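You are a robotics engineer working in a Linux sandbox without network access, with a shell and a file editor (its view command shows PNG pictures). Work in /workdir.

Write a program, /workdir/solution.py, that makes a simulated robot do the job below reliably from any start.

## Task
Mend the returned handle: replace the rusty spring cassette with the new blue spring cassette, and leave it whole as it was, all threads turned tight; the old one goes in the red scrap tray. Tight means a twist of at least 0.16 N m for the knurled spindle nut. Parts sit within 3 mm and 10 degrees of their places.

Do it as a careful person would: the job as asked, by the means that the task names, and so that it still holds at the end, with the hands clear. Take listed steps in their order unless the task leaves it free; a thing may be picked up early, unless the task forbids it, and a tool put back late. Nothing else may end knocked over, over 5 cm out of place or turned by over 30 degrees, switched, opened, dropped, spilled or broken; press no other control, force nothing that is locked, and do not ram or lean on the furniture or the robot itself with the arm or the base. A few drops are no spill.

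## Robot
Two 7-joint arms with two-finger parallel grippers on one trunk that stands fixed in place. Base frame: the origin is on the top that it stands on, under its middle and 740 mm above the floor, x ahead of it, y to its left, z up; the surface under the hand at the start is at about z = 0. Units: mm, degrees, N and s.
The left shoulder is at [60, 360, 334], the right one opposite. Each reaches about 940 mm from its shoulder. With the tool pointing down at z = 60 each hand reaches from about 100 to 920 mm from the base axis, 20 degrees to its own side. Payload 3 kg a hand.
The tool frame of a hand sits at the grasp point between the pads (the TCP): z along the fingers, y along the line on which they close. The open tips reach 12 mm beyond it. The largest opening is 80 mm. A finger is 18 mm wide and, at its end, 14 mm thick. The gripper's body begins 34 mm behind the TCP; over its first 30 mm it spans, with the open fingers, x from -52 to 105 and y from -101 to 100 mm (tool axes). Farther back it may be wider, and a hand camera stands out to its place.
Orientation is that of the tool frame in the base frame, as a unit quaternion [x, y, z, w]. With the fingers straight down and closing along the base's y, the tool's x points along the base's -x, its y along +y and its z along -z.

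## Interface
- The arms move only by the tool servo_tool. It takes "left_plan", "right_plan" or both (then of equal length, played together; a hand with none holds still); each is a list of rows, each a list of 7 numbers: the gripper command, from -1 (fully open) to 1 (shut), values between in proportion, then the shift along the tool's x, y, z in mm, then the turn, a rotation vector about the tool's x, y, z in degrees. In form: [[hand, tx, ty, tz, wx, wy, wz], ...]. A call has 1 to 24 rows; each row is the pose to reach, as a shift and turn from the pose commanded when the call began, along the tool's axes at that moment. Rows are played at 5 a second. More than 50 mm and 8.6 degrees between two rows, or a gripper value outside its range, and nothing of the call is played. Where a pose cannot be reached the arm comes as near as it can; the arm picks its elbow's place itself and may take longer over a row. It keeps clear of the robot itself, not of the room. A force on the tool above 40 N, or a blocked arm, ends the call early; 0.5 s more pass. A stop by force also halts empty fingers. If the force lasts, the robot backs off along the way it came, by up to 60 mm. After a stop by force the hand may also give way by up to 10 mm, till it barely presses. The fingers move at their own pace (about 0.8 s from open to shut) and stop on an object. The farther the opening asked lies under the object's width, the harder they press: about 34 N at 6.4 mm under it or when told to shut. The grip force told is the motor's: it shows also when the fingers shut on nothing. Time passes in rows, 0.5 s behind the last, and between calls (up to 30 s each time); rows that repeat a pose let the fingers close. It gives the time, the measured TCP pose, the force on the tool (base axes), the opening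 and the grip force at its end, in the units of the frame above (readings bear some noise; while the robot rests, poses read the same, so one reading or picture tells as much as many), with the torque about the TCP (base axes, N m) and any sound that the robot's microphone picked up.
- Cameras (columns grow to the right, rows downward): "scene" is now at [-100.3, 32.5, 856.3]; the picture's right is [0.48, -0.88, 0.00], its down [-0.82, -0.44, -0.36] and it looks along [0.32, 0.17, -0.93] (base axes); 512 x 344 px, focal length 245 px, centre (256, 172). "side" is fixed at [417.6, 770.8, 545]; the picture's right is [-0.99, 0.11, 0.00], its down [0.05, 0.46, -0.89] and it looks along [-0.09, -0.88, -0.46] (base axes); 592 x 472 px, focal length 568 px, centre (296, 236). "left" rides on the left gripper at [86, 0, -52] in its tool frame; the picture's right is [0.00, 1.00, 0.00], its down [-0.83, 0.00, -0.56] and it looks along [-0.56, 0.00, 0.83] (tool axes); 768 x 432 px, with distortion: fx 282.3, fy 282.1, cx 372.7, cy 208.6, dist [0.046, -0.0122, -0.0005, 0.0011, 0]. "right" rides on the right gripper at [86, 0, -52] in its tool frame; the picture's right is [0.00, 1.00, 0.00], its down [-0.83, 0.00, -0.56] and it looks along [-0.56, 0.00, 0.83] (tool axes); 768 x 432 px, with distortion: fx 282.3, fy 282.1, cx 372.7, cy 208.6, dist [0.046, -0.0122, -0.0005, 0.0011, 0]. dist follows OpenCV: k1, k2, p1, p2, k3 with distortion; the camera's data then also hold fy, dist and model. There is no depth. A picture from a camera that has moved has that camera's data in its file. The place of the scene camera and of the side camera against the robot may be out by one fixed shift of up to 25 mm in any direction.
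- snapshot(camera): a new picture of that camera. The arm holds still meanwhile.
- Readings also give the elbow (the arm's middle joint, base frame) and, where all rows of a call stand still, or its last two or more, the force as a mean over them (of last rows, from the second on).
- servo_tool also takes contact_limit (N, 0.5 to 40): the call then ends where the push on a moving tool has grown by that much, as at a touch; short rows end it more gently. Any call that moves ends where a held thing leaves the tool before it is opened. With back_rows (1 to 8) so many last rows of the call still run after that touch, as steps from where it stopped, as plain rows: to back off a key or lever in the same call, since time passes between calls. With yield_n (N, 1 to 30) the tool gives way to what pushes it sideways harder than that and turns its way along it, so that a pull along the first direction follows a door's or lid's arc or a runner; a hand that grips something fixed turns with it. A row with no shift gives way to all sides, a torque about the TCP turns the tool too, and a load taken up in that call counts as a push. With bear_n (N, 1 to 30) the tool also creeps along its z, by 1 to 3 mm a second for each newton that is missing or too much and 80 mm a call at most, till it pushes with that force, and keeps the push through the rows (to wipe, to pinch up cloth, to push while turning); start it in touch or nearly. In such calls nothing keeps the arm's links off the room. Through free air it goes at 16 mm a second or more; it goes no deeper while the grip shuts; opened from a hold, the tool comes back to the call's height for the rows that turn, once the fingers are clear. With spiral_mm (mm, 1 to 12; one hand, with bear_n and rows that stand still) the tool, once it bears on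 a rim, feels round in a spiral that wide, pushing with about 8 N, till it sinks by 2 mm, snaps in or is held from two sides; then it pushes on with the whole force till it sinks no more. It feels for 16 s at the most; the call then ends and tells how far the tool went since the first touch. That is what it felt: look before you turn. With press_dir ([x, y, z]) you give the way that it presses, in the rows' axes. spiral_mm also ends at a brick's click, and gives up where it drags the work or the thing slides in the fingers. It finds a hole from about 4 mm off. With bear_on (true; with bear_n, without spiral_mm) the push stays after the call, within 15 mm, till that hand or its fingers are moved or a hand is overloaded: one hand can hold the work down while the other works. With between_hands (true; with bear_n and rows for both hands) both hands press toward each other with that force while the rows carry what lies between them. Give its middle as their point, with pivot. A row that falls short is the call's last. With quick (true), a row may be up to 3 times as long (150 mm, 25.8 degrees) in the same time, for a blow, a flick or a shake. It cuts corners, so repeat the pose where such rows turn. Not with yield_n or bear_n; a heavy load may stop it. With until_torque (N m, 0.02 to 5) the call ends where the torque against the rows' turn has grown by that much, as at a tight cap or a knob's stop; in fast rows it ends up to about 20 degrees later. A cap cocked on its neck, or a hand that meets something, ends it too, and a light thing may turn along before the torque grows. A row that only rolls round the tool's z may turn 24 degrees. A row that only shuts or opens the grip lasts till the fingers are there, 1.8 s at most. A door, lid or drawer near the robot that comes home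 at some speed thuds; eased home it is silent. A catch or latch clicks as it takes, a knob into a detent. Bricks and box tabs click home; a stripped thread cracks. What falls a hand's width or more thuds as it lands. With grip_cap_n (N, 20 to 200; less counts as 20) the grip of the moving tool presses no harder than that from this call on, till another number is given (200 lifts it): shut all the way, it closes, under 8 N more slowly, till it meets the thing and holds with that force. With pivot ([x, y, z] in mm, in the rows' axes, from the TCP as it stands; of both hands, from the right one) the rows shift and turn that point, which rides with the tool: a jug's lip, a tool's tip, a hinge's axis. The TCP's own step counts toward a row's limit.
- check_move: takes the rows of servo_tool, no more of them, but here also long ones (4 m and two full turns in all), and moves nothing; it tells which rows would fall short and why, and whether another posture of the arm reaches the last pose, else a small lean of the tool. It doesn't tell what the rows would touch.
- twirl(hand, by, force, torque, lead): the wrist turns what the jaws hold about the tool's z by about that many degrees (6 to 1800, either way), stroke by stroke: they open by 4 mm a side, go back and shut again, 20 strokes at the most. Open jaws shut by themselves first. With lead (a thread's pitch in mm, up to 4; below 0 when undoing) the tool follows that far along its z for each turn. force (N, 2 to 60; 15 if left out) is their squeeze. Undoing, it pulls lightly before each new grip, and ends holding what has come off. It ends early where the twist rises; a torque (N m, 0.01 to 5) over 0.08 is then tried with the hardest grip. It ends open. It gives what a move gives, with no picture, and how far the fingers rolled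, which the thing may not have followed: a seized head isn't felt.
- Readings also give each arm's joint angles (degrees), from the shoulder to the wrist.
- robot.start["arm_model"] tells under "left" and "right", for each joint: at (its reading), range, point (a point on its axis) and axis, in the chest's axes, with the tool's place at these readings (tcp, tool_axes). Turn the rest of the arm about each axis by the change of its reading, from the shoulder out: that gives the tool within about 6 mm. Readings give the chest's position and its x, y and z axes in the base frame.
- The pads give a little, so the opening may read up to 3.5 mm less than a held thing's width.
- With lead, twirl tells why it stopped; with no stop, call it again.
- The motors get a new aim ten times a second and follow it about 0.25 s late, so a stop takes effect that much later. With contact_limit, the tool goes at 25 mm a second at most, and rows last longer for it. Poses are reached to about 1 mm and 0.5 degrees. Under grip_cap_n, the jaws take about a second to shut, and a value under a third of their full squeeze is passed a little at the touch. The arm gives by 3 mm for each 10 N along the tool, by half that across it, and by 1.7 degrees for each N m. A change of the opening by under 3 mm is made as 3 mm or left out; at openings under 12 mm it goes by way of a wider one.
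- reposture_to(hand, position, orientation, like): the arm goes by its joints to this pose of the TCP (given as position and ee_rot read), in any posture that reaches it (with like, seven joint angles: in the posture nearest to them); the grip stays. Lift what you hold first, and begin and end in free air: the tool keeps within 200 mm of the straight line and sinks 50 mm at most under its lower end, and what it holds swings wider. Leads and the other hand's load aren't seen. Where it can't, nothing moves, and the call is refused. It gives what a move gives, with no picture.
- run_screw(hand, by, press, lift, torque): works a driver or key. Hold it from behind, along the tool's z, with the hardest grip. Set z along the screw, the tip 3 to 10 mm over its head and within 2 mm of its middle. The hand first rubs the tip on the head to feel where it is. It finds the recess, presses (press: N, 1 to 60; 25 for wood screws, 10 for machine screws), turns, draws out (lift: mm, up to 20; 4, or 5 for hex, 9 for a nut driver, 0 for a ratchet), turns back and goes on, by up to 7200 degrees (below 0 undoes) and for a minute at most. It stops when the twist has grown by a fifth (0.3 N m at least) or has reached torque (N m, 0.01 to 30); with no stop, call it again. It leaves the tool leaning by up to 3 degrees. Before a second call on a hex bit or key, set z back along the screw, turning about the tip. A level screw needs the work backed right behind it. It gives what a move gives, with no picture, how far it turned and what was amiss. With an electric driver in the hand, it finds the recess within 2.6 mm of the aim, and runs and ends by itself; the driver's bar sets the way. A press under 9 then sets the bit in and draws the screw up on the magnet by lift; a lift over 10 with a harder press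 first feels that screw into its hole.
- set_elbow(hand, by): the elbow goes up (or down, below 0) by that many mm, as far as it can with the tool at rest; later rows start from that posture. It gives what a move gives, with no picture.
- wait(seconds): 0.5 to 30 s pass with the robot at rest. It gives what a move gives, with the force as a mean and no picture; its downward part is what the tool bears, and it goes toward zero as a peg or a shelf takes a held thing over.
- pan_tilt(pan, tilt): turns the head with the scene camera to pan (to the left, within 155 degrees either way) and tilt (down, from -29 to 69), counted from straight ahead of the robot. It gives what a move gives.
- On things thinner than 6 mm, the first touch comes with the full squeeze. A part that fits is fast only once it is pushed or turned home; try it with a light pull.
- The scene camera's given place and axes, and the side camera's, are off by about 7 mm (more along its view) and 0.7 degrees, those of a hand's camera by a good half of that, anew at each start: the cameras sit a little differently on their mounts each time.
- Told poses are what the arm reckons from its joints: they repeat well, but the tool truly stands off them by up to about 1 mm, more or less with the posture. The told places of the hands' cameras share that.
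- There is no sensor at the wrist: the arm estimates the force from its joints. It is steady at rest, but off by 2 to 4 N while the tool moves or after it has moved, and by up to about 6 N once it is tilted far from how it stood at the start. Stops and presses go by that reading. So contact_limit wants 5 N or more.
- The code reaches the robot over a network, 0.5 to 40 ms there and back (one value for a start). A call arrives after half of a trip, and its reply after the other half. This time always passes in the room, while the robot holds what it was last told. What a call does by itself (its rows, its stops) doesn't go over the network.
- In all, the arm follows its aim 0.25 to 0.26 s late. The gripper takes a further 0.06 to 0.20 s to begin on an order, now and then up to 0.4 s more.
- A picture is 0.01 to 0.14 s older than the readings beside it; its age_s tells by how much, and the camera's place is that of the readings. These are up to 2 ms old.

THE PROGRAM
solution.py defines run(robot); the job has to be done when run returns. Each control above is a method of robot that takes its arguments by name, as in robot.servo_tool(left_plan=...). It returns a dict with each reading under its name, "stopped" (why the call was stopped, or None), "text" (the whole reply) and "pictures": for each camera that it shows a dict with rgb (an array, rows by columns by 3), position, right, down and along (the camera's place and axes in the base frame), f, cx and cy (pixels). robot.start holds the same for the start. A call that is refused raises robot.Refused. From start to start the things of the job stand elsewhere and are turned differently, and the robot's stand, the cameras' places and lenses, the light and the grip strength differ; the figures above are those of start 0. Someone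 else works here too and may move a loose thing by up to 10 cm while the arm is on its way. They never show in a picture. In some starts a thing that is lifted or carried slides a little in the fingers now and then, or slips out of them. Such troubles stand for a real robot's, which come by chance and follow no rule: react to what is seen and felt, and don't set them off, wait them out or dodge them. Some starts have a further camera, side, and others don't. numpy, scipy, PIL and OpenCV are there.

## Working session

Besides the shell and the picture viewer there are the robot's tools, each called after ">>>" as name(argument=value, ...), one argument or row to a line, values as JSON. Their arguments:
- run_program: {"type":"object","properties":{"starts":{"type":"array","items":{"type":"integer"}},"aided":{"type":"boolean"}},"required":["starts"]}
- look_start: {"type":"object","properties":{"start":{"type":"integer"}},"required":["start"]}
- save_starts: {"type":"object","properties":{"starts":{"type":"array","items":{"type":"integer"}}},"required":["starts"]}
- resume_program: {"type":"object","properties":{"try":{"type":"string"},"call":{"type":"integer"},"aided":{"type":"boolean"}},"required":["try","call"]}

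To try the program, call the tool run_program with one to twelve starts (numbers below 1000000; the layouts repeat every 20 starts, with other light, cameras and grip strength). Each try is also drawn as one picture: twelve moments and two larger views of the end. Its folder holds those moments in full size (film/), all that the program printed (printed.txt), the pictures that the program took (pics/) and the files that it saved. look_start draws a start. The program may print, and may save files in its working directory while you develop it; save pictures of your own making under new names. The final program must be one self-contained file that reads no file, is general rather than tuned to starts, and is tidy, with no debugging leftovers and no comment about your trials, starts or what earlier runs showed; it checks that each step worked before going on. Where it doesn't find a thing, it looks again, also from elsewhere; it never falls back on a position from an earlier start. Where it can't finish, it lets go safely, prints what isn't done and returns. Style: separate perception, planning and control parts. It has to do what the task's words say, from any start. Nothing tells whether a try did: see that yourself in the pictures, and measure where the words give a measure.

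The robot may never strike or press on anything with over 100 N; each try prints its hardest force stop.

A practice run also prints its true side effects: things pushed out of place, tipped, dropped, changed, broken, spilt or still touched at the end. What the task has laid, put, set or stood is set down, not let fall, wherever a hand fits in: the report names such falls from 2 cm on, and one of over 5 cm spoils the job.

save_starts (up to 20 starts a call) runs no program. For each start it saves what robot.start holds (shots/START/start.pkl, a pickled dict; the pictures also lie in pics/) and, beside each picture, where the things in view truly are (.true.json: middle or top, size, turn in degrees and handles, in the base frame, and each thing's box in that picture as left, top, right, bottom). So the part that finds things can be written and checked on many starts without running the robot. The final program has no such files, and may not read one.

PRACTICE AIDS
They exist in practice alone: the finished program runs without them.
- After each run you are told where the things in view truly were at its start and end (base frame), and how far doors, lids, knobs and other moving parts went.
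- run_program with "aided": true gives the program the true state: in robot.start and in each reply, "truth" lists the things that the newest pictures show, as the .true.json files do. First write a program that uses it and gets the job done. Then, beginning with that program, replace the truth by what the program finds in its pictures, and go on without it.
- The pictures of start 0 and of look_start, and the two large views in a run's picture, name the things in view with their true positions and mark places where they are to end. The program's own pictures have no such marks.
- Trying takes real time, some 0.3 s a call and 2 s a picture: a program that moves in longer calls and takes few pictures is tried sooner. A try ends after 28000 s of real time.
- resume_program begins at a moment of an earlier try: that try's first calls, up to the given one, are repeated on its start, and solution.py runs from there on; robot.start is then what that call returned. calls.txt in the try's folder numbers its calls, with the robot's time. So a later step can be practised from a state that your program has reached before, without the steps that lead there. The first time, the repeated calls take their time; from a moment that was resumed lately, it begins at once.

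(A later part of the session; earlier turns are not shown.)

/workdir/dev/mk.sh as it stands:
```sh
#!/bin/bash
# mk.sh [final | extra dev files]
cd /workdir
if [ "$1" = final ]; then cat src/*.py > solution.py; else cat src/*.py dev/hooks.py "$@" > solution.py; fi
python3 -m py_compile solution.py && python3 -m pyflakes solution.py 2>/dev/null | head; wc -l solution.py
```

```bash
cd /workdir && cat src/b_perception.py
```

```text
# ======================================================================================
# Perception
# ======================================================================================

SEEN = 0.5                                      # the share of its outline by which a part counts as seen


class View:
    """One picture of a hand camera: colour channels, and where points of the room lie in it."""

    def __init__(self, picture, mount_error):
        rgb = picture["rgb"].astype(np.float32)
        middle = rgb[: rgb.shape[0] * 2 // 3].reshape(-1, 3)[::5]
        plain = middle[middle.sum(1) > np.percentile(middle.sum(1), 45)]
        cast = np.median(plain / (plain.mean(1, keepdims=True) + 1), axis=0)
        rgb = cv2.GaussianBlur(rgb / (cast * np.median(plain.mean(1)) + 1), (0, 0), 0.6)
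        r, g, b = np.moveaxis(rgb, 2, 0)
        grey = (r + g + b) / 3
        self.rgb = rgb
        self.channels = np.dstack([np.sqrt(grey), b - r, (r + g) / 2 - b, 1.5 * (r - g), (g - b) / (grey + 0.1)])
        axes = np.array([picture["right"], picture["down"], picture["along"]], float).T
        self.told = np.eye(4)
        self.told[:3, :3] = Rotation.from_matrix(axes).as_matrix()
        self.told[:3, 3] = picture["position"]
        self.lens = picture["f"], picture.get("fy", picture["f"]), picture["cx"], picture["cy"]
        self.distortion = np.array(picture.get("dist", np.zeros(5)), float)
        self.correct(mount_error)

    def correct(self, mount_error):
        """Allow for how the camera sits on the hand: a shift and a turn from its told pose."""
        self.pose = self.told @ shift(*mount_error[:3]) @ turn(*mount_error[3:])
        self.place = self.pose[:3, 3]
        self.aim = self.place - self.pose[:3, 2] * self.place[2] / min(self.pose[2, 2], -0.3)

    def project(self, points):
        """The pixels (column, row) at which the points are seen."""
        local = (points - self.place) @ self.pose[:3, :3]
        depth = np.maximum(local[..., 2], 1.0)
        x, y = np.clip(local[..., 0] / depth, -1.6, 1.6), np.clip(local[..., 1] / depth, -1.2, 1.2)
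        k1, k2, p1, p2, k3 = self.distortion
        r2 = x * x + y * y
        stretch = 1 + r2 * (k1 + r2 * (k2 + r2 * k3))
        fx, fy, cx, cy = self.lens
        return np.stack([cx + fx * (x * stretch + 2 * p1 * x * y + p2 * (r2 + 2 * x * x)),
                         cy + fy * (y * stretch + 2 * p2 * x * y + p1 * (r2 + 2 * y * y))], axis=-1)

    def inside(self, pixels):
        rows, columns = self.channels.shape[:2]
        u, v = pixels[..., 0], pixels[..., 1]
        return (u >= 1) & (u < columns - 2) & (v >= 1) & (v < rows - 2)

    def sample(self, pixels, channel):
        """Interpolated values of the given channels; outside the picture those of its border."""
        rows, columns = self.channels.shape[:2]
        u, v = np.clip(pixels[..., 0], 0, columns - 1.001), np.clip(pixels[..., 1], 0, rows - 1.001)
        i, j = v.astype(int), u.astype(int)
        a, b, c = v - i, u - j, self.channels
        return ((c[i, j, channel] * (1 - b) + c[i, j + 1, channel] * b) * (1 - a)
                + (c[i + 1, j, channel] * (1 - b) + c[i + 1, j + 1, channel] * b) * a)

    def pixel_size(self, points):
        return np.linalg.norm(points - self.place, axis=-1) / self.lens[0]

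    def seen_edges(self, outline, pose, offsets=0.0):
        """Places and normals of an outline's edges; a wall that faces the camera ends at its foot."""
        normals = outline[:, 3:5] @ pose[:3, :2].T
        points = carry(pose, outline[:, :3]) + offsets
        facing = ((self.place - points) * normals).sum(-1) > 0
        return points - (facing * outline[:, 5])[..., None] * pose[:3, 2], normals


def contrast(view, outline, points, normals, width, plain=0.15):
    """How well (up to 1) the picture shows each of the outline's edges, for sets of their places and normals.

    A step as large as plain counts nearly in full. One that may go either way must stand out from the grain inside.
    """
    channel, sign = outline[:, 6].astype(int), outline[:, 7]
    across = normals * np.maximum(width, view.pixel_size(points))[..., None]
    outside = view.project(points + across)
    inner = view.sample(view.project(points - across), channel)
    step = inner - view.sample(outside, channel)
    grain = 0 if sign.all() else inner - view.sample(view.project(points - 2.2 * across), channel)
    return np.tanh(np.where(sign == 0, np.abs(step) - np.abs(grain), step * sign) / plain) * view.inside(outside)


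def by_score(found):
    return found[1]


def batches(rows):
    return np.array_split(rows, len(rows) // 1500 + 1)


def contrast_scores(view, outline, pose, offsets, width=1.2):
    """How well the outline fits the picture with its pose moved by each of the offsets."""
    return np.concatenate([contrast(view, outline, *view.seen_edges(outline, pose, batch[:, None]), width).mean(1)
                           for batch in batches(offsets)])


def best_turn(view, outline, pose, yaws, offsets, width=1.2):
    """The best of the pose's variants, turned by the yaws and moved by the offsets, with its score."""
    table = np.array([contrast_scores(view, outline, pose @ turn(0, 0, yaw), offsets, width) for yaw in yaws])
    i, j = np.unravel_index(table.argmax(), table.shape)
    return shift(*offsets[j]) @ pose @ turn(0, 0, yaws[i]), table[i, j]


def find_edges(view, outline, pose, reach):
    """For each edge point: the pixel of the strongest fitting edge across it, its normal, its strength."""
    points, normals = view.seen_edges(outline, pose)
    pixels = view.project(points)
    along = view.project(points + 0.5 * np.cross(pose[:3, 2], normals)) - pixels
    across = np.c_[-along[:, 1], along[:, 0]] / (np.linalg.norm(along, axis=1, keepdims=True) + 1e-9)
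    across *= np.sign(((view.project(points + 0.5 * normals) - pixels) * across).sum(1))[:, None]
    steps = np.arange(-reach - 3, reach + 3.01, 0.25)
    profile = view.sample(pixels[:, None] + steps[:, None] * across[:, None], outline[:, 6:7].astype(int))
    fall = -gaussian_filter1d(profile, 2.5, axis=1, order=1, mode="nearest") * 12
    fall = np.where(outline[:, 7:8] == 0, np.abs(fall), fall * outline[:, 7:8])
    peak = (fall > np.roll(fall, 1, 1)) & (fall >= np.roll(fall, -1, 1)) & (np.abs(steps) <= reach)
    best = np.argmax(fall * peak * (1 - 0.4 * (steps / reach) ** 2), axis=1).clip(1, len(steps) - 2)
    before, strength, after = (fall[np.arange(len(best)), best + k] for k in (-1, 0, 1))
    place = steps[best] + 0.125 * (before - after) / np.minimum(before - 2 * strength + after, -1e-9)
    found = peak[np.arange(len(best)), best] & view.inside(pixels)
    return pixels + np.where(found, place, 0)[:, None] * across, across, np.where(found, strength, 0)


def fit_edges(views, outline, pose_of, spread, reaches=(3, 2, 1.5), faint=0.04):
    """Fit parameters, each expected within its spread of zero, so that the outline lies on the edges.

    Returns the parameters and the share of the outline that then lies on an edge.
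    """
    spread = np.array(spread, float)
    values = np.zeros(len(spread))

    def misses(values):
        pose = pose_of(values)
        return np.concatenate([((view.project(view.seen_edges(outline, pose)[0]) - pixels) * across).sum(1)
                               for view, (pixels, across, _) in zip(views, edges)])

    for reach in reaches:
        pose = pose_of(values)
        edges = [find_edges(view, outline, pose, reach) for view in views]
        strength = np.concatenate([edge[2] for edge in edges])
        weight = np.clip(strength / (3 * faint), 0, 1) * (strength > faint)
        scale = reach / 4

        def residuals(values):
            miss = misses(values)
            return np.r_[weight * np.sign(miss) * np.sqrt(np.log1p((miss / scale) ** 2)), values / spread]

        values = least_squares(residuals, values, x_scale=spread, max_nfev=25).x
    return values, float(np.mean((np.abs(misses(values)) < 1.0) & (strength > faint)))


def fit_level(views, outline, pose, **options):
    """Refine the place and yaw of a thing whose height is known."""
    def pose_of(v):
        return shift(v[0], v[1], 0) @ pose @ turn(0, 0, v[2])

    values, share = fit_edges(views, outline, pose_of, (5, 5, 10), **options)
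    return pose_of(values), share


def peaks(offsets, scores, count, spacing):
    """The best few offsets that lie apart from one another."""
    scores, chosen = scores.copy(), []
    while len(chosen) < count and np.isfinite(scores.max()):
        chosen.append(offsets[scores.argmax()])
        scores[np.linalg.norm(offsets - chosen[-1], axis=1) < spacing] = -np.inf
    return chosen


def find_part(view, part, near, span, allowed=None):
    """The part's pose, standing at the height of the pose near and within span of it, and the fit's share."""
    step = float(np.clip(view.pixel_size(near[:3, 3]) * 1.5, 1.2, 2.2))
    offsets = grid(span, span, step)
    offsets = offsets[view.inside(view.project(near[:3, 3] + offsets + [0, 0, part.height]))]
    if allowed is not None and len(offsets):
        offsets = offsets[allowed(near[:3, 3] + offsets)]
    if not len(offsets):
        return near, 0.0
    scores = contrast_scores(view, part.rings[::2], near, offsets)
    yaws = np.arange(0, 360, 6.0) if part.keyed else [0.0]
    tries = [best_turn(view, part.outline, shift(*offset) @ near, yaws, grid(step, step, step / 2))
             for offset in peaks(offsets, scores, 3, part.radius / 2)]
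    pose, share = fit_level([view], part.outline, max(tries, key=by_score)[0])
    return (pose if part.keyed else frame(pose[:3, 3], heading(near))), share


def find_on_spindle(view, part, handle):
    """The part's pose on the spindle, at its seat or caught higher up, and the fit's share.

    The nut's rim is faint and as wide as the cam under it, so half of its share is that it hides the cam's brass.
    """
    def at(height):
        yaws = np.arange(0, 360, 5.0) if part.keyed else [0.0]
        pose, _ = best_turn(view, part.outline, raised(handle, height), yaws, grid(1, 1, 1))
        values, share = fit_edges([view], part.outline, lambda v: shift(*v[:3]) @ pose @ turn(0, 0, v[3]),
                                  (0.4, 0.4, 0.4, 10))
        return frame(raised(handle, height)[:3, 3], heading(pose) + values[3] * part.keyed), share

    pose, share = max(map(at, part.rests), key=lambda found: found[1] + 0.1 * (found[0][2, 3] == part.seat))
    if part is NUT:
        share = (share + likely(view, NUT, carry(pose, ring(8, 0, LIGHT, 0, 12)[:, :3])).mean()) / 2
    return pose, share


def likely(view, part, points):
    """Which of the points are in the picture and have the part's colour there; for the grey nut, also some detail."""
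    pixels, scale = view.project(points), 1 / view.pixel_size(view.aim)
    seen = view.inside(pixels)
    u, v = (pixels * seen[:, None]).round().astype(int).T
    smooth = cv2.GaussianBlur(view.rgb, (0, 0), 4 * scale)
    if part is NUT:
        seen &= cv2.GaussianBlur(np.abs(view.rgb - smooth).mean(-1), (0, 0), 6 * scale)[v, u] > 0.028
    r, g, b = smooth[v, u].T
    hue, saturation = np.degrees(np.arctan2(g - b, r - g)), np.hypot(g - b, r - g) / ((r + g + b) / 3 + 0.1)
    least_hue, most_hue, least, most = part.tint
    return seen & (least_hue <= hue) & (hue <= most_hue) & (least <= saturation) & (saturation <= most)


def unchanged(pairs, points):
    """Which of the points have nothing new round them, by pairs of earlier and later pictures from the same places."""
    patches, seen, changed = points[:, None] + grid(8, 8, 4), np.zeros(len(points)), np.zeros(len(points))
    for before, after in pairs:
        old, new = (view.sample(view.project(patches), LIGHT) for view in (before, after))
        inside = after.inside(after.project(points))
        seen += inside
        changed += inside & ((new - old).std(1) > 0.025 + 0.25 * old.std(1))
    return changed < np.minimum(seen // 2, 2)


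def nut_scores(view, middles, turned, squareness, contour):
    """The nut mirrors what is round it and has a faint contour, so its dark bore and its knurl count as well."""
    ribs = [ring(NUT.radius, z, LIGHT, 0, 17, skip=120)[:, :3] * [-1, 1, 1] for z in (-1.5, 1.5)]
    spots = np.vstack([*ribs, ring(6.3, 6, LIGHT, 0, 8)[:, :3], [0, 0, 5.5]])
    pixels = view.project(middles + spots @ turned)
    light = view.sample(pixels, LIGHT)
    grey = np.abs(view.sample(pixels, BLUE)) < 0.25 * (light ** 2 + 0.1)
    lower, upper, face, centre = np.split(light, [17, 34, 42], axis=1)
    along = np.abs(upper - lower)
    knurl = np.tanh((np.abs(np.diff(lower + upper)) - along[:, 1:] - along[:, :-1]) / 0.08).mean(1)
    darker = np.tanh((face - centre) / 0.15)
    bore = (darker.mean(1) + darker.min(1)) / 2
    scores = np.average([contour, knurl, bore], axis=0, weights=[
        np.full(len(bore), 1.5), 1.5 * (1 - squareness ** 2), np.clip(3 * squareness - 0.3, 0, 1)])
    greyness = np.where(squareness > 0.75, grey[:, 34:42].mean(1), grey[:, :34].mean(1))
    return scores * (1 + greyness) / 2 * view.inside(pixels).all(1)


def lie_scores(view, part, lies, width):
    """How well the part fits the picture for each way to lie: a row of its middle and the direction of its axis.

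    Half of the score is that of the worst of the four sides, so that a bar or a corner won't pass for the part.
    """
    edges, on_face = np.vstack(part.body), np.repeat([False, True], [len(some) for some in part.body])
    middles, axes = lies[:, None, :3], lies[:, None, 3:]
    rays = unit(view.place - middles)
    squareness = (rays * axes).sum(-1, keepdims=True)
    z = np.where(squareness < 0, -axes, axes)
    y = unit(np.cross(z, rays))
    turned = np.concatenate([np.cross(y, z), y, z], axis=1)
    points, normals = middles + (edges[:, :3] - [0, 0, part.height / 2]) @ turned, edges[:, 3:5] @ turned[:, :2]
    points -= ((((view.place - points) * normals).sum(-1) > 0) * edges[:, 5])[..., None] * z
    outward = unit((np.abs(squareness) + 0.05) * normals - (normals * rays).sum(-1, keepdims=True) * z)
    values = contrast(view, edges, points, outward, width, plain=0.05)
    if part is NUT:
        return nut_scores(view, middles, turned, np.abs(squareness[:, 0, 0]), values[:, ~on_face].mean(1))
    weights = np.where(on_face, np.minimum(1, 2 * np.abs(squareness[..., 0])), 1)
    ways = outward @ np.concatenate([y, -y, np.cross(y, rays), np.cross(rays, y)], axis=1).swapaxes(1, 2)
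    sides = np.maximum(ways, 0) ** 4 * ~on_face[:, None]
    return ((values * weights).sum(1) / weights.sum(1) + ((values[..., None] * sides).sum(1) / sides.sum(1)).min(1)) / 2


def mean_lie_scores(views, part, lies, width):
    return np.concatenate([np.mean([lie_scores(view, part, batch, width) for view in views], axis=0)
                           for batch in batches(lies)])


def refine_lie(views, part, lies, floor):
    """Vary the best of the ways to lie ever more finely. Returns the pose that fits best, and its score.

    No lie sinks into the floor, and one that rests on it, flat or on the rim, is preferred to one that leans.
    """
    chance = np.random.default_rng(0)
    spread = np.array([0.4, 0.4, 0.4 if len(views) > 1 else 0.1, 0.05, 0.05, 0.05])
    for width in (3.0, 2.5, 2.0, 1.6, 1.3, 1.0, 0.8, 0.8):
        resting = lies.copy()
        resting[:, 3:] *= np.where(np.abs(lies[:, 5:]) > 0.7, [0, 0, 1], [1, 1, 0])
        resting[:, 2] = 0
        kept = []
        for family in (resting, lies):
            family[:, 3:] = unit(family[:, 3:])
            family[:, 2] = np.maximum(family[:, 2], floor(family[:, :3]) + part.middle_height(family[:, 5]))
            scores = mean_lie_scores(views, part, family, width)
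            kept.append((family[np.argsort(-scores)[:20]], scores.max()))
        best = np.vstack([family for family, _ in kept])
        lies = np.vstack([best, np.repeat(best, 15, axis=0) + chance.normal(size=(15 * len(best), 6)) * width * spread])
    (lie, *_), score = kept[int(kept[1][1] > kept[0][1] + 0.08)]
    axis = lie[3:] * (-1 if lie[5] < 0 else 1)
    slope = np.degrees(np.arctan2(np.hypot(*axis[:2]), axis[2]))
    return frame(lie[:3], bearing(axis)) @ turn(0, slope, 0) @ shift(0, 0, -part.height / 2), score


def find_fallen(views, part, places, floor):
    """How the part may lie, flat, leaning or on its side, at any of the places: a few poses with their scores."""
    places = places[np.mean([likely(view, part, places + [0, 0, part.middle_height(0.9)]) for view in views], 0) >= 0.5]
    if not len(places):
        return []
    axes = [(turn(0, 0, yaw) @ turn(0, slope, 0))[:3, 2]
            for slope, yaws in ((0, [0]), (45, range(0, 360, 45)), (90, range(0, 180, 15))) for yaw in yaws]
    lies = np.vstack([np.c_[places + [0, 0, part.middle_height(axis[2])], np.tile(axis, (len(places), 1))]
                      for axis in axes])
    scores, levels = mean_lie_scores(views, part, lies, 2.5), floor(lies[:, :3])
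    found = [refine_lie(views, part, lies[np.linalg.norm(lies[:, :3] - middle, axis=1) < 10], floor)
             for level in set(levels) for middle in peaks(lies[levels == level, :3], scores[levels == level], 3, 15)]
    return sorted(found, key=by_score, reverse=True)


@dataclass
class Sighting:
    """How a part that was lost seems to lie. From a sureness of 1 on it is plainly known."""
    sureness: float = 0.0
    pose: np.ndarray = None
    flat: bool = False          # on the spindle or on something else that is known


def sight_part(views, part, near, room):
    """What close views from several sides show of a part near that place."""
    fits = [find_part(view, part, frame((*near[:2], room.floor(near[None])[0])), 12) for view in views]
    if all(share > SEEN + 0.15 and apart(pose, fits[0][0]) < 2.5 for pose, share in fits):
        return Sighting(1, fits[0][0], True)
    places = room.resting_places(part, near, 18)
    found = find_fallen(views, part, np.vstack([places, places + [0, 0, 8]]), room.floor_for(part))
    if not found:
        return Sighting()
    pose, sureness = found[0][0], found[0][1] / part.plain
    if part is NUT:                             # face on it scores higher, and so does what looks like it
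        sureness *= 1 - 0.2 * abs(pose[2, 2])
    if tilt(pose) > 15:
        return Sighting(sureness, pose)
    level = frame(part.middle(pose) - [0, 0, part.height / 2])
    above_floor = level[2, 3] - room.floor(level[None, :3, 3])[0]
    if apart(level, room.handle) < 4:
        fits = [find_on_spindle(views[-1], part, room.handle)]
    elif abs(above_floor) < 2:
        fits = [find_part(view, part, raised(level, -above_floor), 3) for view in views]
    else:
        return Sighting(sureness, level)
    share = np.median([share for _, share in fits])
    if share > SEEN + 0.15 and sureness > 0.7:
        return Sighting(max(1, sureness), fits[0][0], True)
    return Sighting(sureness, fits[0][0], True) if share > SEEN and tilt(pose) < 1 else Sighting(sureness, level)


def upside_down(view, part, pose):
    """Whether a part that lies flat shows its underside. It takes a close and slanted view to tell."""
    if part.telltale is None:
        return False
    radius, channel, sign, underneath = part.telltale
    near_arc = ring(radius, part.height, channel, sign, 15, skip=135)
    strength = find_edges(view, near_arc, frame(pose[:3, 3], bearing(pose[:3, 3] - view.place)), 2.5)[2]
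    return (np.median(strength) > 0.15) == underneath


def colour_blobs(view, channel, least, height, area_range):
    """Level patches of a colour at a height, of about the given area, as poses with y along their length."""
    colour = view.channels[..., channel] / (view.rgb.mean(-1) + 0.15)
    mask = cv2.morphologyEx((colour > least).astype(np.uint8), cv2.MORPH_CLOSE, np.ones((3, 3), np.uint8))
    fx, fy, cx, cy = view.lens
    matrix = np.array([[fx, 0, cx], [0, fy, cy], [0, 0, 1.0]])
    found = []
    for contour in cv2.findContours(mask, cv2.RETR_EXTERNAL, cv2.CHAIN_APPROX_SIMPLE)[0]:
        flat = cv2.undistortPoints(contour.astype(np.float64), matrix, view.distortion)[:, 0]
        rays = np.c_[flat, np.ones(len(flat))] @ view.pose[:3, :3].T
        if len(rays) < 4 or rays[:, 2].max() > -0.2:
            continue
        points = view.place + rays * ((height - view.place[2]) / rays[:, 2:])
        (x, y), (width, length), angle = cv2.minAreaRect(points[:, :2].astype(np.float32))
        if area_range[0] < width * length < area_range[1]:
            found.append(frame((x, y, 0), wrap(2 * (angle + (90 if width > length else 0))) / 2))
    return found


def find_handle(view):
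    """The handle in its holder, found by its yellow label and the cup next to that; None if it isn't seen."""
    tries = []
    for label, way in itertools.product(colour_blobs(view, YELLOW, 0.45, PLATE_TOP, (550, 1400)), (0, 180)):
        pose, score = max((best_turn(view, HOLDER, label @ turn(0, 0, way + yaw) @ shift(0, -60, 0), [0.0],
                                     grid(4, 4, 2), 3.0) for yaw in range(-8, 9, 2)), key=by_score)
        if best_turn(view, CUP_TOP, pose, [0.0], grid(8, 8, 2), 3.0)[1] > 0.25:
            tries.append((pose, score))
    pose, score = max(tries, key=by_score, default=(None, 0))
    return fit_level([view], HOLDER, pose)[0] if score > 0.5 else None


def find_tray(view, last=None):
    """The red tray, where it was last or elsewhere; None if it isn't seen."""
    guesses = colour_blobs(view, RED, 0.6, 20, (13000, 26000)) + ([] if last is None else [last])
    tries = [fit_level([view], TRAY, tray, reaches=(10, 5, 2.5)) for tray in guesses]
    pose, share = max(tries, key=by_score, default=(None, 0))
    return pose if share > 0.4 else None


def find_leaflet(views, handle):
    """The leaflet that stands behind the handle, found by its print; None if it isn't seen."""
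    patches = [(np.c_[np.zeros(14), np.tile(np.linspace(left, right, 7), 2), np.repeat([bottom + 2, top - 2], 7)],
                np.full(14, shade)) for left, right, bottom, top, shade in LEAFLET_PRINT]
    spots = carry(LEAFLET_SLOPE, np.vstack([patch[0] for patch in patches]))
    shades = np.concatenate([patch[1] for patch in patches])

    def scores(pose, offsets):
        total = 0.0
        for view in views:
            pixels = view.project(carry(pose, spots) + offsets[:, None])
            seen = view.inside(pixels)
            light = np.minimum(view.sample(pixels, LIGHT), 1.1)
            count = seen.sum(1, keepdims=True) + 1e-6
            light = (light - (light * seen).sum(1, keepdims=True) / count) * seen
            total = total + (light * shades).sum(1) / np.sqrt(((light ** 2).sum(1) + 0.3) * len(shades))
        return total / len(views)

    pose, score = handle @ shift(200, 0, 0), 0.0
    for offsets, yaws in ((grid(144, 240, 12), np.arange(-32, 33, 4)), (grid(12, 12, 3), np.arange(-4, 5))):
        table = np.array([scores(pose @ turn(0, 0, yaw), offsets) for yaw in yaws])
        i, j = np.unravel_index(table.argmax(), table.shape)
        pose, score = shift(*offsets[j]) @ pose @ turn(0, 0, yaws[i]), table[i, j]
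    return pose if score > 0.35 else None


def calibrate(views, handle):
    """From close views of the handle from several sides: the camera's mount error and the handle's pose."""
    label = np.array([[0, 60, PLATE_TOP]])
    seen = [view.project(carry(best_turn(view, PLATE, handle, [0.0], grid(14, 14, 1))[0], label)) for view in views]
    spread = np.array([4, 4, 4, 0.4, 0.4, 0.4, 10, 10, 2])

    def pose_of(values):
        for view in views:
            view.correct(values[:6])
        return shift(*values[6:8], 0) @ handle @ turn(0, 0, values[8])

    def label_misses(values):
        middle = carry(pose_of(values), label)
        return np.r_[np.ravel([view.project(middle) - pixel for view, pixel in zip(views, seen)]) / 2, values / spread]

    rough = least_squares(label_misses, np.zeros(9)).x
    values, share = fit_edges(views, PLATE, lambda values: pose_of(rough + values), spread, reaches=(6, 3, 2, 1.5))
    return (rough + values)[:6], pose_of(rough + values), share
```

```bash
cd /workdir && dev/mk.sh && cat dev/sum.sh dev/f.sh
```

```text
2062 solution.py
#!/bin/bash
# sum.sh RUNPREFIX
cd /workdir; for d in $(ls -d runs/$1_* | sort -V); do echo "== $d done $(grep -c ^Done $d/printed.txt) calls $(wc -l < $d/calls.txt) relays $(grep -c "'relay'" $d/printed.txt)"; awk '/#[0-9]+ /{match($0,/#[0-9]+/); n=substr($0,RSTART,RLENGTH)} /Trying again|Stopped|REFUSED|Traceback|Error|look (left|right) \{/{print "   " n, $0}' $d/printed.txt | sed 's/ Trying again.//; s/ spring cassette//' | cut -c1-170 | head -${2:-12}; done
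f () 
{ 
    grep -v "^\.\.\.\." runs/$1/printed.txt | awk -v a=$2 -v b=$3 '/#[0-9]+ /{match($0,/#[0-9]+/); n=substr($0,RSTART+1,RLENGTH-1)+0} n>=a && n<=b' | grep -Ev "${4:-zzzz}" | cut -c1-${5:-175}
}
f "$@"
```

>>> run_program(
  starts=[120,122,125,126,130,132,135,137,138,121,123,124],
  aided=true,
)

```text
start 120: the program ran to its end; ended at 902 s after 319 calls; force stops 0; side effects: none; picture: runs/043_start120/film.png
truly, at the start (base frame, mm): blue spring cassette middle [23.0, -157.0, 7.0], turned 40.0 degrees; dust cup middle [200.0, -70.0, 100.0], turned -90.0 degrees; red scrap tray top [190.0, 210.0, 4.0], turned -90.0 degrees; handle leaflet middle [484.0, -49.0, 133.0], turned -87.0 degrees; test bin middle [520.0, -550.0, 38.0], turned -93.0 degrees; returns carton middle [520.0, 360.0, 65.0], turned -88.0 degrees; foam block middle [770.0, 290.0, 130.0]
truly, at the end (base frame, mm): blue spring cassette middle [200.0, -73.0, 87.0], turned -88.0 degrees; dust cup middle [200.0, -70.0, 100.0], turned -90.0 degrees; rusty spring cassette middle [186.0, 213.0, 11.0], turned 150.0 degrees; red scrap tray top [190.0, 210.0, 4.0], turned -90.0 degrees
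................................................................................................................................................................................................................................................................................................................................................................................................................................................................................................................................................................................................................................................................................................................................................................................................................................................................................................................................................................................................................................................................................................................................................................................................................................................................................................................................................................................................................................................................................................................................................................................................................................................................................................................................................................................................................................................................................................................................................................................................................................................................................................................................................................................................................................................................................................................................................................................................................................................................................................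...................................................................................................

start 122: the program ran to its end; ended at 755 s after 242 calls; force stops 0; side effects: none; picture: runs/043_start122/film.png
truly, at the start (base frame, mm): blue spring cassette middle [183.0, -262.0, 7.0], turned -34.0 degrees; dust cup middle [250.0, -20.0, 100.0], turned -90.0 degrees; red scrap tray top [240.0, 260.0, 4.0], turned -90.0 degrees; handle leaflet middle [439.0, -103.0, 133.0], turned -100.0 degrees; returns carton middle [570.0, 410.0, 65.0], turned -88.0 degrees; red scrap tray middle [240.0, 260.0, 13.0], turned -90.0 degrees; foam block middle [820.0, 340.0, 130.0]
truly, at the end (base frame, mm): blue spring cassette middle [250.0, -23.0, 87.0], turned -91.0 degrees; dust cup middle [250.0, -20.0, 100.0], turned -90.0 degrees; rusty spring cassette middle [236.0, 263.0, 11.0], turned 150.0 degrees; red scrap tray top [240.0, 260.0, 4.0], turned -90.0 degrees
....................................................................................................................................................................................................................................................................................................................................................................................................................................................................................................................................................................................................................................................................................................................................................................................................................................................................................................................................................................................................................................................................................................................................................................................................................................................................................................................................................................................................................................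...............................................................................................................................................................................................................................................................................................................................................................................................................................................................................................................................................................................................................................................................................................................................................................................................................................................................................................................................................................................................................................................................................................................................................................

start 125: the program ran to its end; ended at 676 s after 207 calls; force stops 0; side effects: none; picture: runs/043_start125/film.png
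truly, at the start (base frame, mm): blue spring cassette middle [192.0, -250.0, 7.0], turned -164.0 degrees; dust cup middle [250.0, 80.0, 100.0], turned -90.0 degrees; red scrap tray top [240.0, 360.0, 4.0], turned -90.0 degrees; handle leaflet middle [460.0, 124.0, 133.0], turned -90.0 degrees; returns carton middle [570.0, 510.0, 65.0], turned -88.0 degrees; red scrap tray middle [240.0, 360.0, 13.0], turned -90.0 degrees; test bin middle [570.0, -400.0, 38.0], turned -93.0 degrees; foam block middle [820.0, 440.0, 130.0]; open lock box middle [950.0, 120.0, 155.0], turned 90.0 degrees
truly, at the end (base frame, mm): blue spring cassette middle [250.0, 78.0, 87.0], turned -90.0 degrees; dust cup middle [250.0, 80.0, 100.0], turned -135.0 degrees; rusty spring cassette middle [230.0, 359.0, 11.0], turned -29.0 degrees; red scrap tray top [240.0, 360.0, 4.0], turned -90.0 degrees; returns carton middle [570.0, 510.0, 65.0], turned -88.0 degrees
..........................................................................................................................................................................................................................................................................................................................................................................................................................................................................................................................................................................................................................................................................................................................................................................................................................................................................................................................................................................................................................................................................................................................................................................................................................................................................................................................................................................................................................................................................................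.........................................................................................................................................................................................................................................................................................................................................................................................................................................................................................................................................................................................................................................................................................................................................................................................................................................................................................................................................................................................................................................................................................................

start 126: the program ran to its end; ended at 695 s after 186 calls; force stops 0; side effects: none; picture: runs/043_start126/film.png
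truly, at the start (base frame, mm): blue spring cassette middle [212.0, 18.0, 7.0], turned -126.0 degrees; dust cup middle [300.0, -20.0, 100.0], turned -90.0 degrees; red scrap tray top [290.0, 260.0, 4.0], turned -90.0 degrees; returns carton middle [620.0, 410.0, 65.0], turned -88.0 degrees; handle leaflet middle [503.0, 8.0, 133.0], turned -81.0 degrees; foam block middle [870.0, 340.0, 130.0]; red scrap tray middle [290.0, 260.0, 13.0], turned -90.0 degrees
truly, at the end (base frame, mm): blue spring cassette middle [300.0, -23.0, 87.0], turned -90.0 degrees; dust cup middle [300.0, -20.0, 100.0], turned 165.0 degrees; rusty spring cassette middle [306.0, 258.0, 11.0], turned -6.0 degrees; red scrap tray top [290.0, 260.0, 4.0], turned -90.0 degrees
.............................................................................................................................................................................................................................................................................................................................................................................................................................................................................................................................................................................................................................................................................................................................................................................................................................................................................................................................................................................................................................................................................................................................................................................................................................................................................................................................................................................................................................................................................................................................................................................................................................................................................................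......................................................................................................................................................................................................................................................................................................................................................................................................................................................................................................................................................................................................................................................................................................................................................................................................................................................................................................

start 130: the program ran to its end; ended at 819 s after 269 calls; force stops 0; side effects: none; picture: runs/043_start130/film.png
truly, at the start (base frame, mm): blue spring cassette middle [334.0, -247.0, 7.0], turned 85.0 degrees; dust cup middle [200.0, -20.0, 100.0], turned -90.0 degrees; red scrap tray top [190.0, 260.0, 4.0], turned -90.0 degrees; foam block middle [770.0, 340.0, 130.0]; foam block middle [870.0, 340.0, 130.0]; returns carton middle [520.0, 410.0, 65.0], turned -88.0 degrees; handle leaflet middle [511.0, -78.0, 133.0], turned -90.0 degrees; open lock box middle [900.0, 20.0, 155.0], turned 90.0 degrees; test bin middle [520.0, -500.0, 38.0], turned -93.0 degrees; foam block middle [970.0, 340.0, 130.0]
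truly, at the end (base frame, mm): blue spring cassette middle [200.0, -23.0, 87.0], turned -89.0 degrees; dust cup middle [200.0, -20.0, 100.0], turned -144.0 degrees; rusty spring cassette middle [186.0, 250.0, 11.0], turned 143.0 degrees; red scrap tray top [190.0, 260.0, 4.0], turned -90.0 degrees
................................................................................................................................................................................................................................................................................................................................................................................................................................................................................................................................................................................................................................................................................................................................................................................................................................................................................................................................................................................................................................................................................................................................................................................................................................................................................................................................................................................................................................................................................................................................................................................................................................................................................................................................................................................................................................................................................................................................................................................................................................................................................................................................................................................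...................................................................................................................................................................................................................................................................................................................................................................................................................

start 132: the program ran to its end; ended at 587 s after 224 calls; force stops 0; side effects: none; picture: runs/043_start132/film.png
truly, at the start (base frame, mm): blue spring cassette middle [396.0, 30.0, 7.0], turned 148.0 degrees; dust cup middle [300.0, -20.0, 100.0], turned -90.0 degrees; red scrap tray top [290.0, 260.0, 4.0], turned -90.0 degrees; handle leaflet middle [576.0, -1.0, 133.0], turned -80.0 degrees; returns carton middle [620.0, 410.0, 65.0], turned -88.0 degrees; foam block middle [870.0, 340.0, 130.0]
truly, at the end (base frame, mm): blue spring cassette middle [300.0, -22.0, 87.0], turned -90.0 degrees; stop cam middle [300.0, -16.0, 98.0], turned -90.0 degrees; knurled spindle nut middle [248.0, 43.0, 16.0], turned -58.0 degrees; dust cup middle [140.0, -80.0, 20.0], turned -90.0 degrees; rusty spring cassette middle [307.0, 258.0, 11.0], turned -1.0 degrees; red scrap tray top [290.0, 260.0, 4.0], turned -90.0 degrees
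................................................................................................................................................................................................................................................................................................................................................................................................................................................................................................................................................................................................................................................................................................................................................................................................................................................................................................................................................................................................................................................................................................................................................................................................................................................................................................................................................................................................................................................................................................................................................................................................................................................................................................................................................................................................................................................................................................................................................................................................................................................................................................................................................................................................................................................................................................................................................................................................................................................................................................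...................................................................................................

start 135: the program ran to its end; ended at 694 s after 214 calls; force stops 0; side effects: none; picture: runs/043_start135/film.png
truly, at the start (base frame, mm): blue spring cassette middle [37.0, -111.0, 7.0], turned -15.0 degrees; dust cup middle [250.0, 30.0, 100.0], turned -90.0 degrees; red scrap tray top [240.0, 310.0, 4.0], turned -90.0 degrees; returns carton middle [570.0, 460.0, 65.0], turned -88.0 degrees; handle leaflet middle [457.0, -33.0, 133.0], turned -101.0 degrees; open lock box middle [950.0, 70.0, 155.0], turned 90.0 degrees; red scrap tray middle [240.0, 310.0, 13.0], turned -90.0 degrees; foam block middle [820.0, 390.0, 130.0]
truly, at the end (base frame, mm): blue spring cassette middle [250.0, 28.0, 87.0], turned -89.0 degrees; dust cup middle [250.0, 30.0, 100.0], turned -135.0 degrees; rusty spring cassette middle [234.0, 311.0, 11.0], turned 3.0 degrees; red scrap tray top [240.0, 310.0, 4.0], turned -90.0 degrees; returns carton middle [570.0, 460.0, 65.0], turned -88.0 degrees
........................................................................................................................................................................................................................................................................................................................................................................................................................................................................................................................................................................................................................................................................................................................................................................................................................................................................................................................................................................................................................................................................................................................................................................................................................................................................................................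...........................................................................................................................................................................................................................................................................................................................................................................................................................................................................................................................................................................................................................................................................................................................................................................................................................................................................................................................................................................................................................................................................................................................................................................................................................................................................................

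start 137: the program ran to its end; ended at 666 s after 192 calls; force stops 0; side effects: none; picture: runs/043_start137/film.png
truly, at the start (base frame, mm): blue spring cassette middle [115.0, 28.0, 7.0], turned 88.0 degrees; dust cup middle [250.0, -20.0, 100.0], turned -90.0 degrees; red scrap tray top [240.0, 260.0, 4.0], turned -90.0 degrees; handle leaflet middle [499.0, -11.0, 133.0], turned -90.0 degrees; returns carton middle [570.0, 410.0, 65.0], turned -88.0 degrees; foam block middle [820.0, 340.0, 130.0]
truly, at the end (base frame, mm): blue spring cassette middle [250.0, -22.0, 87.0], turned -89.0 degrees; dust cup middle [250.0, -20.0, 100.0], turned -120.0 degrees; rusty spring cassette middle [258.0, 262.0, 11.0], turned -3.0 degrees; red scrap tray top [240.0, 260.0, 4.0], turned -90.0 degrees; test bin middle [570.0, -500.0, 38.0], turned -93.0 degrees
...................................................................................................................................................................................................................................................................................................................................................................................................................................................................................................................................................................................................................................................................................................................................................................................................................................................................................................................................................................................................................................................................................................................................................................................................................................................................................................................................................................................................................................................................................................................................................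................................................................................................................................................................................................................................................................................................................................................................................................................................................................................................................................................................................................................................................................................................................................................................................................................................................................................................................................................................................................................................................

start 138: the program ran to its end; ended at 702 s after 215 calls; force stops 0; side effects: none; picture: runs/043_start138/film.png
truly, at the start (base frame, mm): blue spring cassette middle [359.0, -122.0, 7.0], turned -111.0 degrees; dust cup middle [250.0, -170.0, 100.0], turned -90.0 degrees; red scrap tray top [240.0, 110.0, 4.0], turned -90.0 degrees; handle leaflet middle [531.0, -184.0, 133.0], turned -96.0 degrees; returns carton middle [570.0, 260.0, 65.0], turned -88.0 degrees
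truly, at the end (base frame, mm): blue spring cassette middle [250.0, -173.0, 87.0], turned -90.0 degrees; dust cup middle [250.0, -170.0, 100.0], turned -75.0 degrees; rusty spring cassette middle [257.0, 112.0, 11.0], turned -6.0 degrees; red scrap tray top [240.0, 110.0, 4.0], turned -90.0 degrees; test bin middle [570.0, -650.0, 38.0], turned -93.0 degrees
...................................................................................................................................................................................................................................................................................................................................................................................................................................................................................................................................................................................................................................................................................................................................................................................................................................................................................................................................................................................................................................................................................................................................................................................................................................................................................................................................................................................................................................................................................................................................................................................................................................................................................................................................................................................................................................................................................................................................................................................................................................................................................................................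................................................................................................................................................................................................................................................................................................................................................................................................................................................................................

start 121: the program ran to its end; ended at 1748 s after 797 calls; force stops 0; side effects: none; picture: runs/043_start121/film.png
truly, at the start (base frame, mm): blue spring cassette middle [358.0, -275.0, 7.0], turned -49.0 degrees; dust cup middle [300.0, -20.0, 100.0], turned -90.0 degrees; red scrap tray top [290.0, 260.0, 4.0], turned -90.0 degrees; test bin middle [620.0, -500.0, 38.0], turned -93.0 degrees; foam block middle [870.0, 340.0, 130.0]; returns carton middle [620.0, 410.0, 65.0], turned -88.0 degrees; handle leaflet middle [539.0, 37.0, 133.0], turned -80.0 degrees; foam block middle [970.0, 340.0, 130.0]
truly, at the end (base frame, mm): blue spring cassette middle [300.0, -22.0, 87.0], turned -90.0 degrees; dust cup middle [300.0, -20.0, 100.0], turned -75.0 degrees; rusty spring cassette middle [307.0, 260.0, 11.0], turned 0.0 degrees; red scrap tray top [290.0, 260.0, 4.0], turned -90.0 degrees
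................................................................................................................................................................................................................................................................................................................................................................................................................................................................................................................................................................................................................................................................................................................................................................................................................................................................................................................................................................................................................................................................................................................................................................................................................................................................................................................................................................................................................................................................................................................................................................................................................................................................................................................................................................................................................................................................................................................................................................................................................................................................................................................................................................................................................................................................................................................................................................................................................................................................................................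...................................................................................................

start 123: the program ran to its end; ended at 693 s after 199 calls; force stops 1, the hardest at 40 N; side effects: none; picture: runs/043_start123/film.png
truly, at the start (base frame, mm): blue spring cassette middle [182.0, -86.0, 7.0], turned -166.0 degrees; dust cup middle [300.0, -70.0, 100.0], turned -90.0 degrees; red scrap tray top [290.0, 210.0, 4.0], turned -90.0 degrees; handle leaflet middle [487.0, -124.0, 133.0], turned -93.0 degrees; returns carton middle [620.0, 360.0, 65.0], turned -88.0 degrees; foam block middle [870.0, 290.0, 130.0]; test bin middle [620.0, -550.0, 38.0], turned -93.0 degrees; red scrap tray middle [290.0, 210.0, 13.0], turned -90.0 degrees
truly, at the end (base frame, mm): blue spring cassette middle [300.0, -73.0, 87.0], turned -90.0 degrees; dust cup middle [300.0, -70.0, 100.0], turned -76.0 degrees; rusty spring cassette middle [308.0, 209.0, 11.0], turned -2.0 degrees; red scrap tray top [290.0, 210.0, 4.0], turned -90.0 degrees
....................................................................................................................................................................................................................................................................................................................................................................................................................................................................................................................................................................................................................................................................................................................................................................................................................................................................................................................................................................................................................................................................................................................................................................................................................................................................................................................................................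...............................................................................................................................................................................................................................................................................................................................................................................................................................................................................................................................................................................................................................................................................................................................................................................................................................................................................................................................................................................................................................................................................................................................................................................................................................................

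start 124: the program ran to its end; ended at 619 s after 172 calls; force stops 0; side effects: none; picture: runs/043_start124/film.png
truly, at the start (base frame, mm): blue spring cassette middle [351.0, -225.0, 7.0], turned 161.0 degrees; dust cup middle [300.0, -20.0, 100.0], turned -90.0 degrees; red scrap tray top [290.0, 260.0, 4.0], turned -90.0 degrees; returns carton middle [620.0, 410.0, 65.0], turned -88.0 degrees; handle leaflet middle [537.0, -37.0, 133.0], turned -91.0 degrees; red scrap tray middle [290.0, 260.0, 13.0], turned -90.0 degrees; foam block middle [870.0, 340.0, 130.0]
truly, at the end (base frame, mm): blue spring cassette middle [300.0, -22.0, 87.0], turned -90.0 degrees; dust cup middle [300.0, -20.0, 100.0], turned -105.0 degrees; rusty spring cassette middle [307.0, 260.0, 11.0], turned 3.0 degrees; red scrap tray top [290.0, 260.0, 4.0], turned -90.0 degrees
............................................................................................................................................................................................................................................................................................................................................................................................................................................................................................................................................................................................................................................................................................................................................................................................................................................................................................................................................................................................................................................................................................................................................................................................................................................................................................................................................................................................................................................................................................................................................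.......................................................................................................................................................................................................................................................................................................................................................................................................................................................................................................................................................................................................................................................................................................................................................................................................................................................................................................................................................................................................................................................
```

```bash
cd /workdir && dev/sum.sh 043 30 | grep -v " look "
```

```text
== runs/043_start120 done 9 calls 319 relays 2
   #128 The rusty: it has slipped out of the fingers.
   #208 The blue: it does not go down on the spindle.
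== runs/043_start121 done 8 calls 797 relays 0
   #164 The dust cup: it is not seen where it should be.
   #254 The dust cup: it is not seen where it should be.
   #343 The dust cup: it is not seen where it should be.
   #431 The dust cup: it is not seen where it should be.
   #445 The dust cup: it is not seen where it should be.
   #459 The dust cup: it is not seen where it should be.
   #473 The dust cup: it is not seen where it should be.
   #487 The dust cup: it is not seen where it should be.
   #501 The dust cup: it is not seen where it should be.
   #583 The dust cup: it is not seen where it should be.
   #670 The dust cup: it is not seen where it should be.
   #764 The dust cup: it is not seen where it should be.
   #778 The dust cup: it is not seen where it should be.
   #792 The dust cup: it is not seen where it should be.
   #792 Stopped: too many mishaps with the dust cup. Not done: press on the dust cup.
== runs/043_start122 done 9 calls 242 relays 2
== runs/043_start123 done 9 calls 199 relays 1
== runs/043_start124 done 9 calls 172 relays 0
== runs/043_start125 done 9 calls 207 relays 1
== runs/043_start126 done 9 calls 186 relays 1
== runs/043_start130 done 9 calls 269 relays 2
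   #42 The dust cup: it has slipped out of the fingers.
== runs/043_start132 done 7 calls 224 relays 1
   #93 The blue: the jaws did not close on it.
   #165 The spindle nut: it has slipped out of the fingers.
   #219 Stopped: no arm can carry the spindle nut to its place. Not done: fit the nut and turn it tight; press on the dust cup.
== runs/043_start135 done 9 calls 214 relays 1
== runs/043_start137 done 9 calls 192 relays 1
== runs/043_start138 done 9 calls 215 relays 3
   #100 The blue: the hand was stopped on its way.
```

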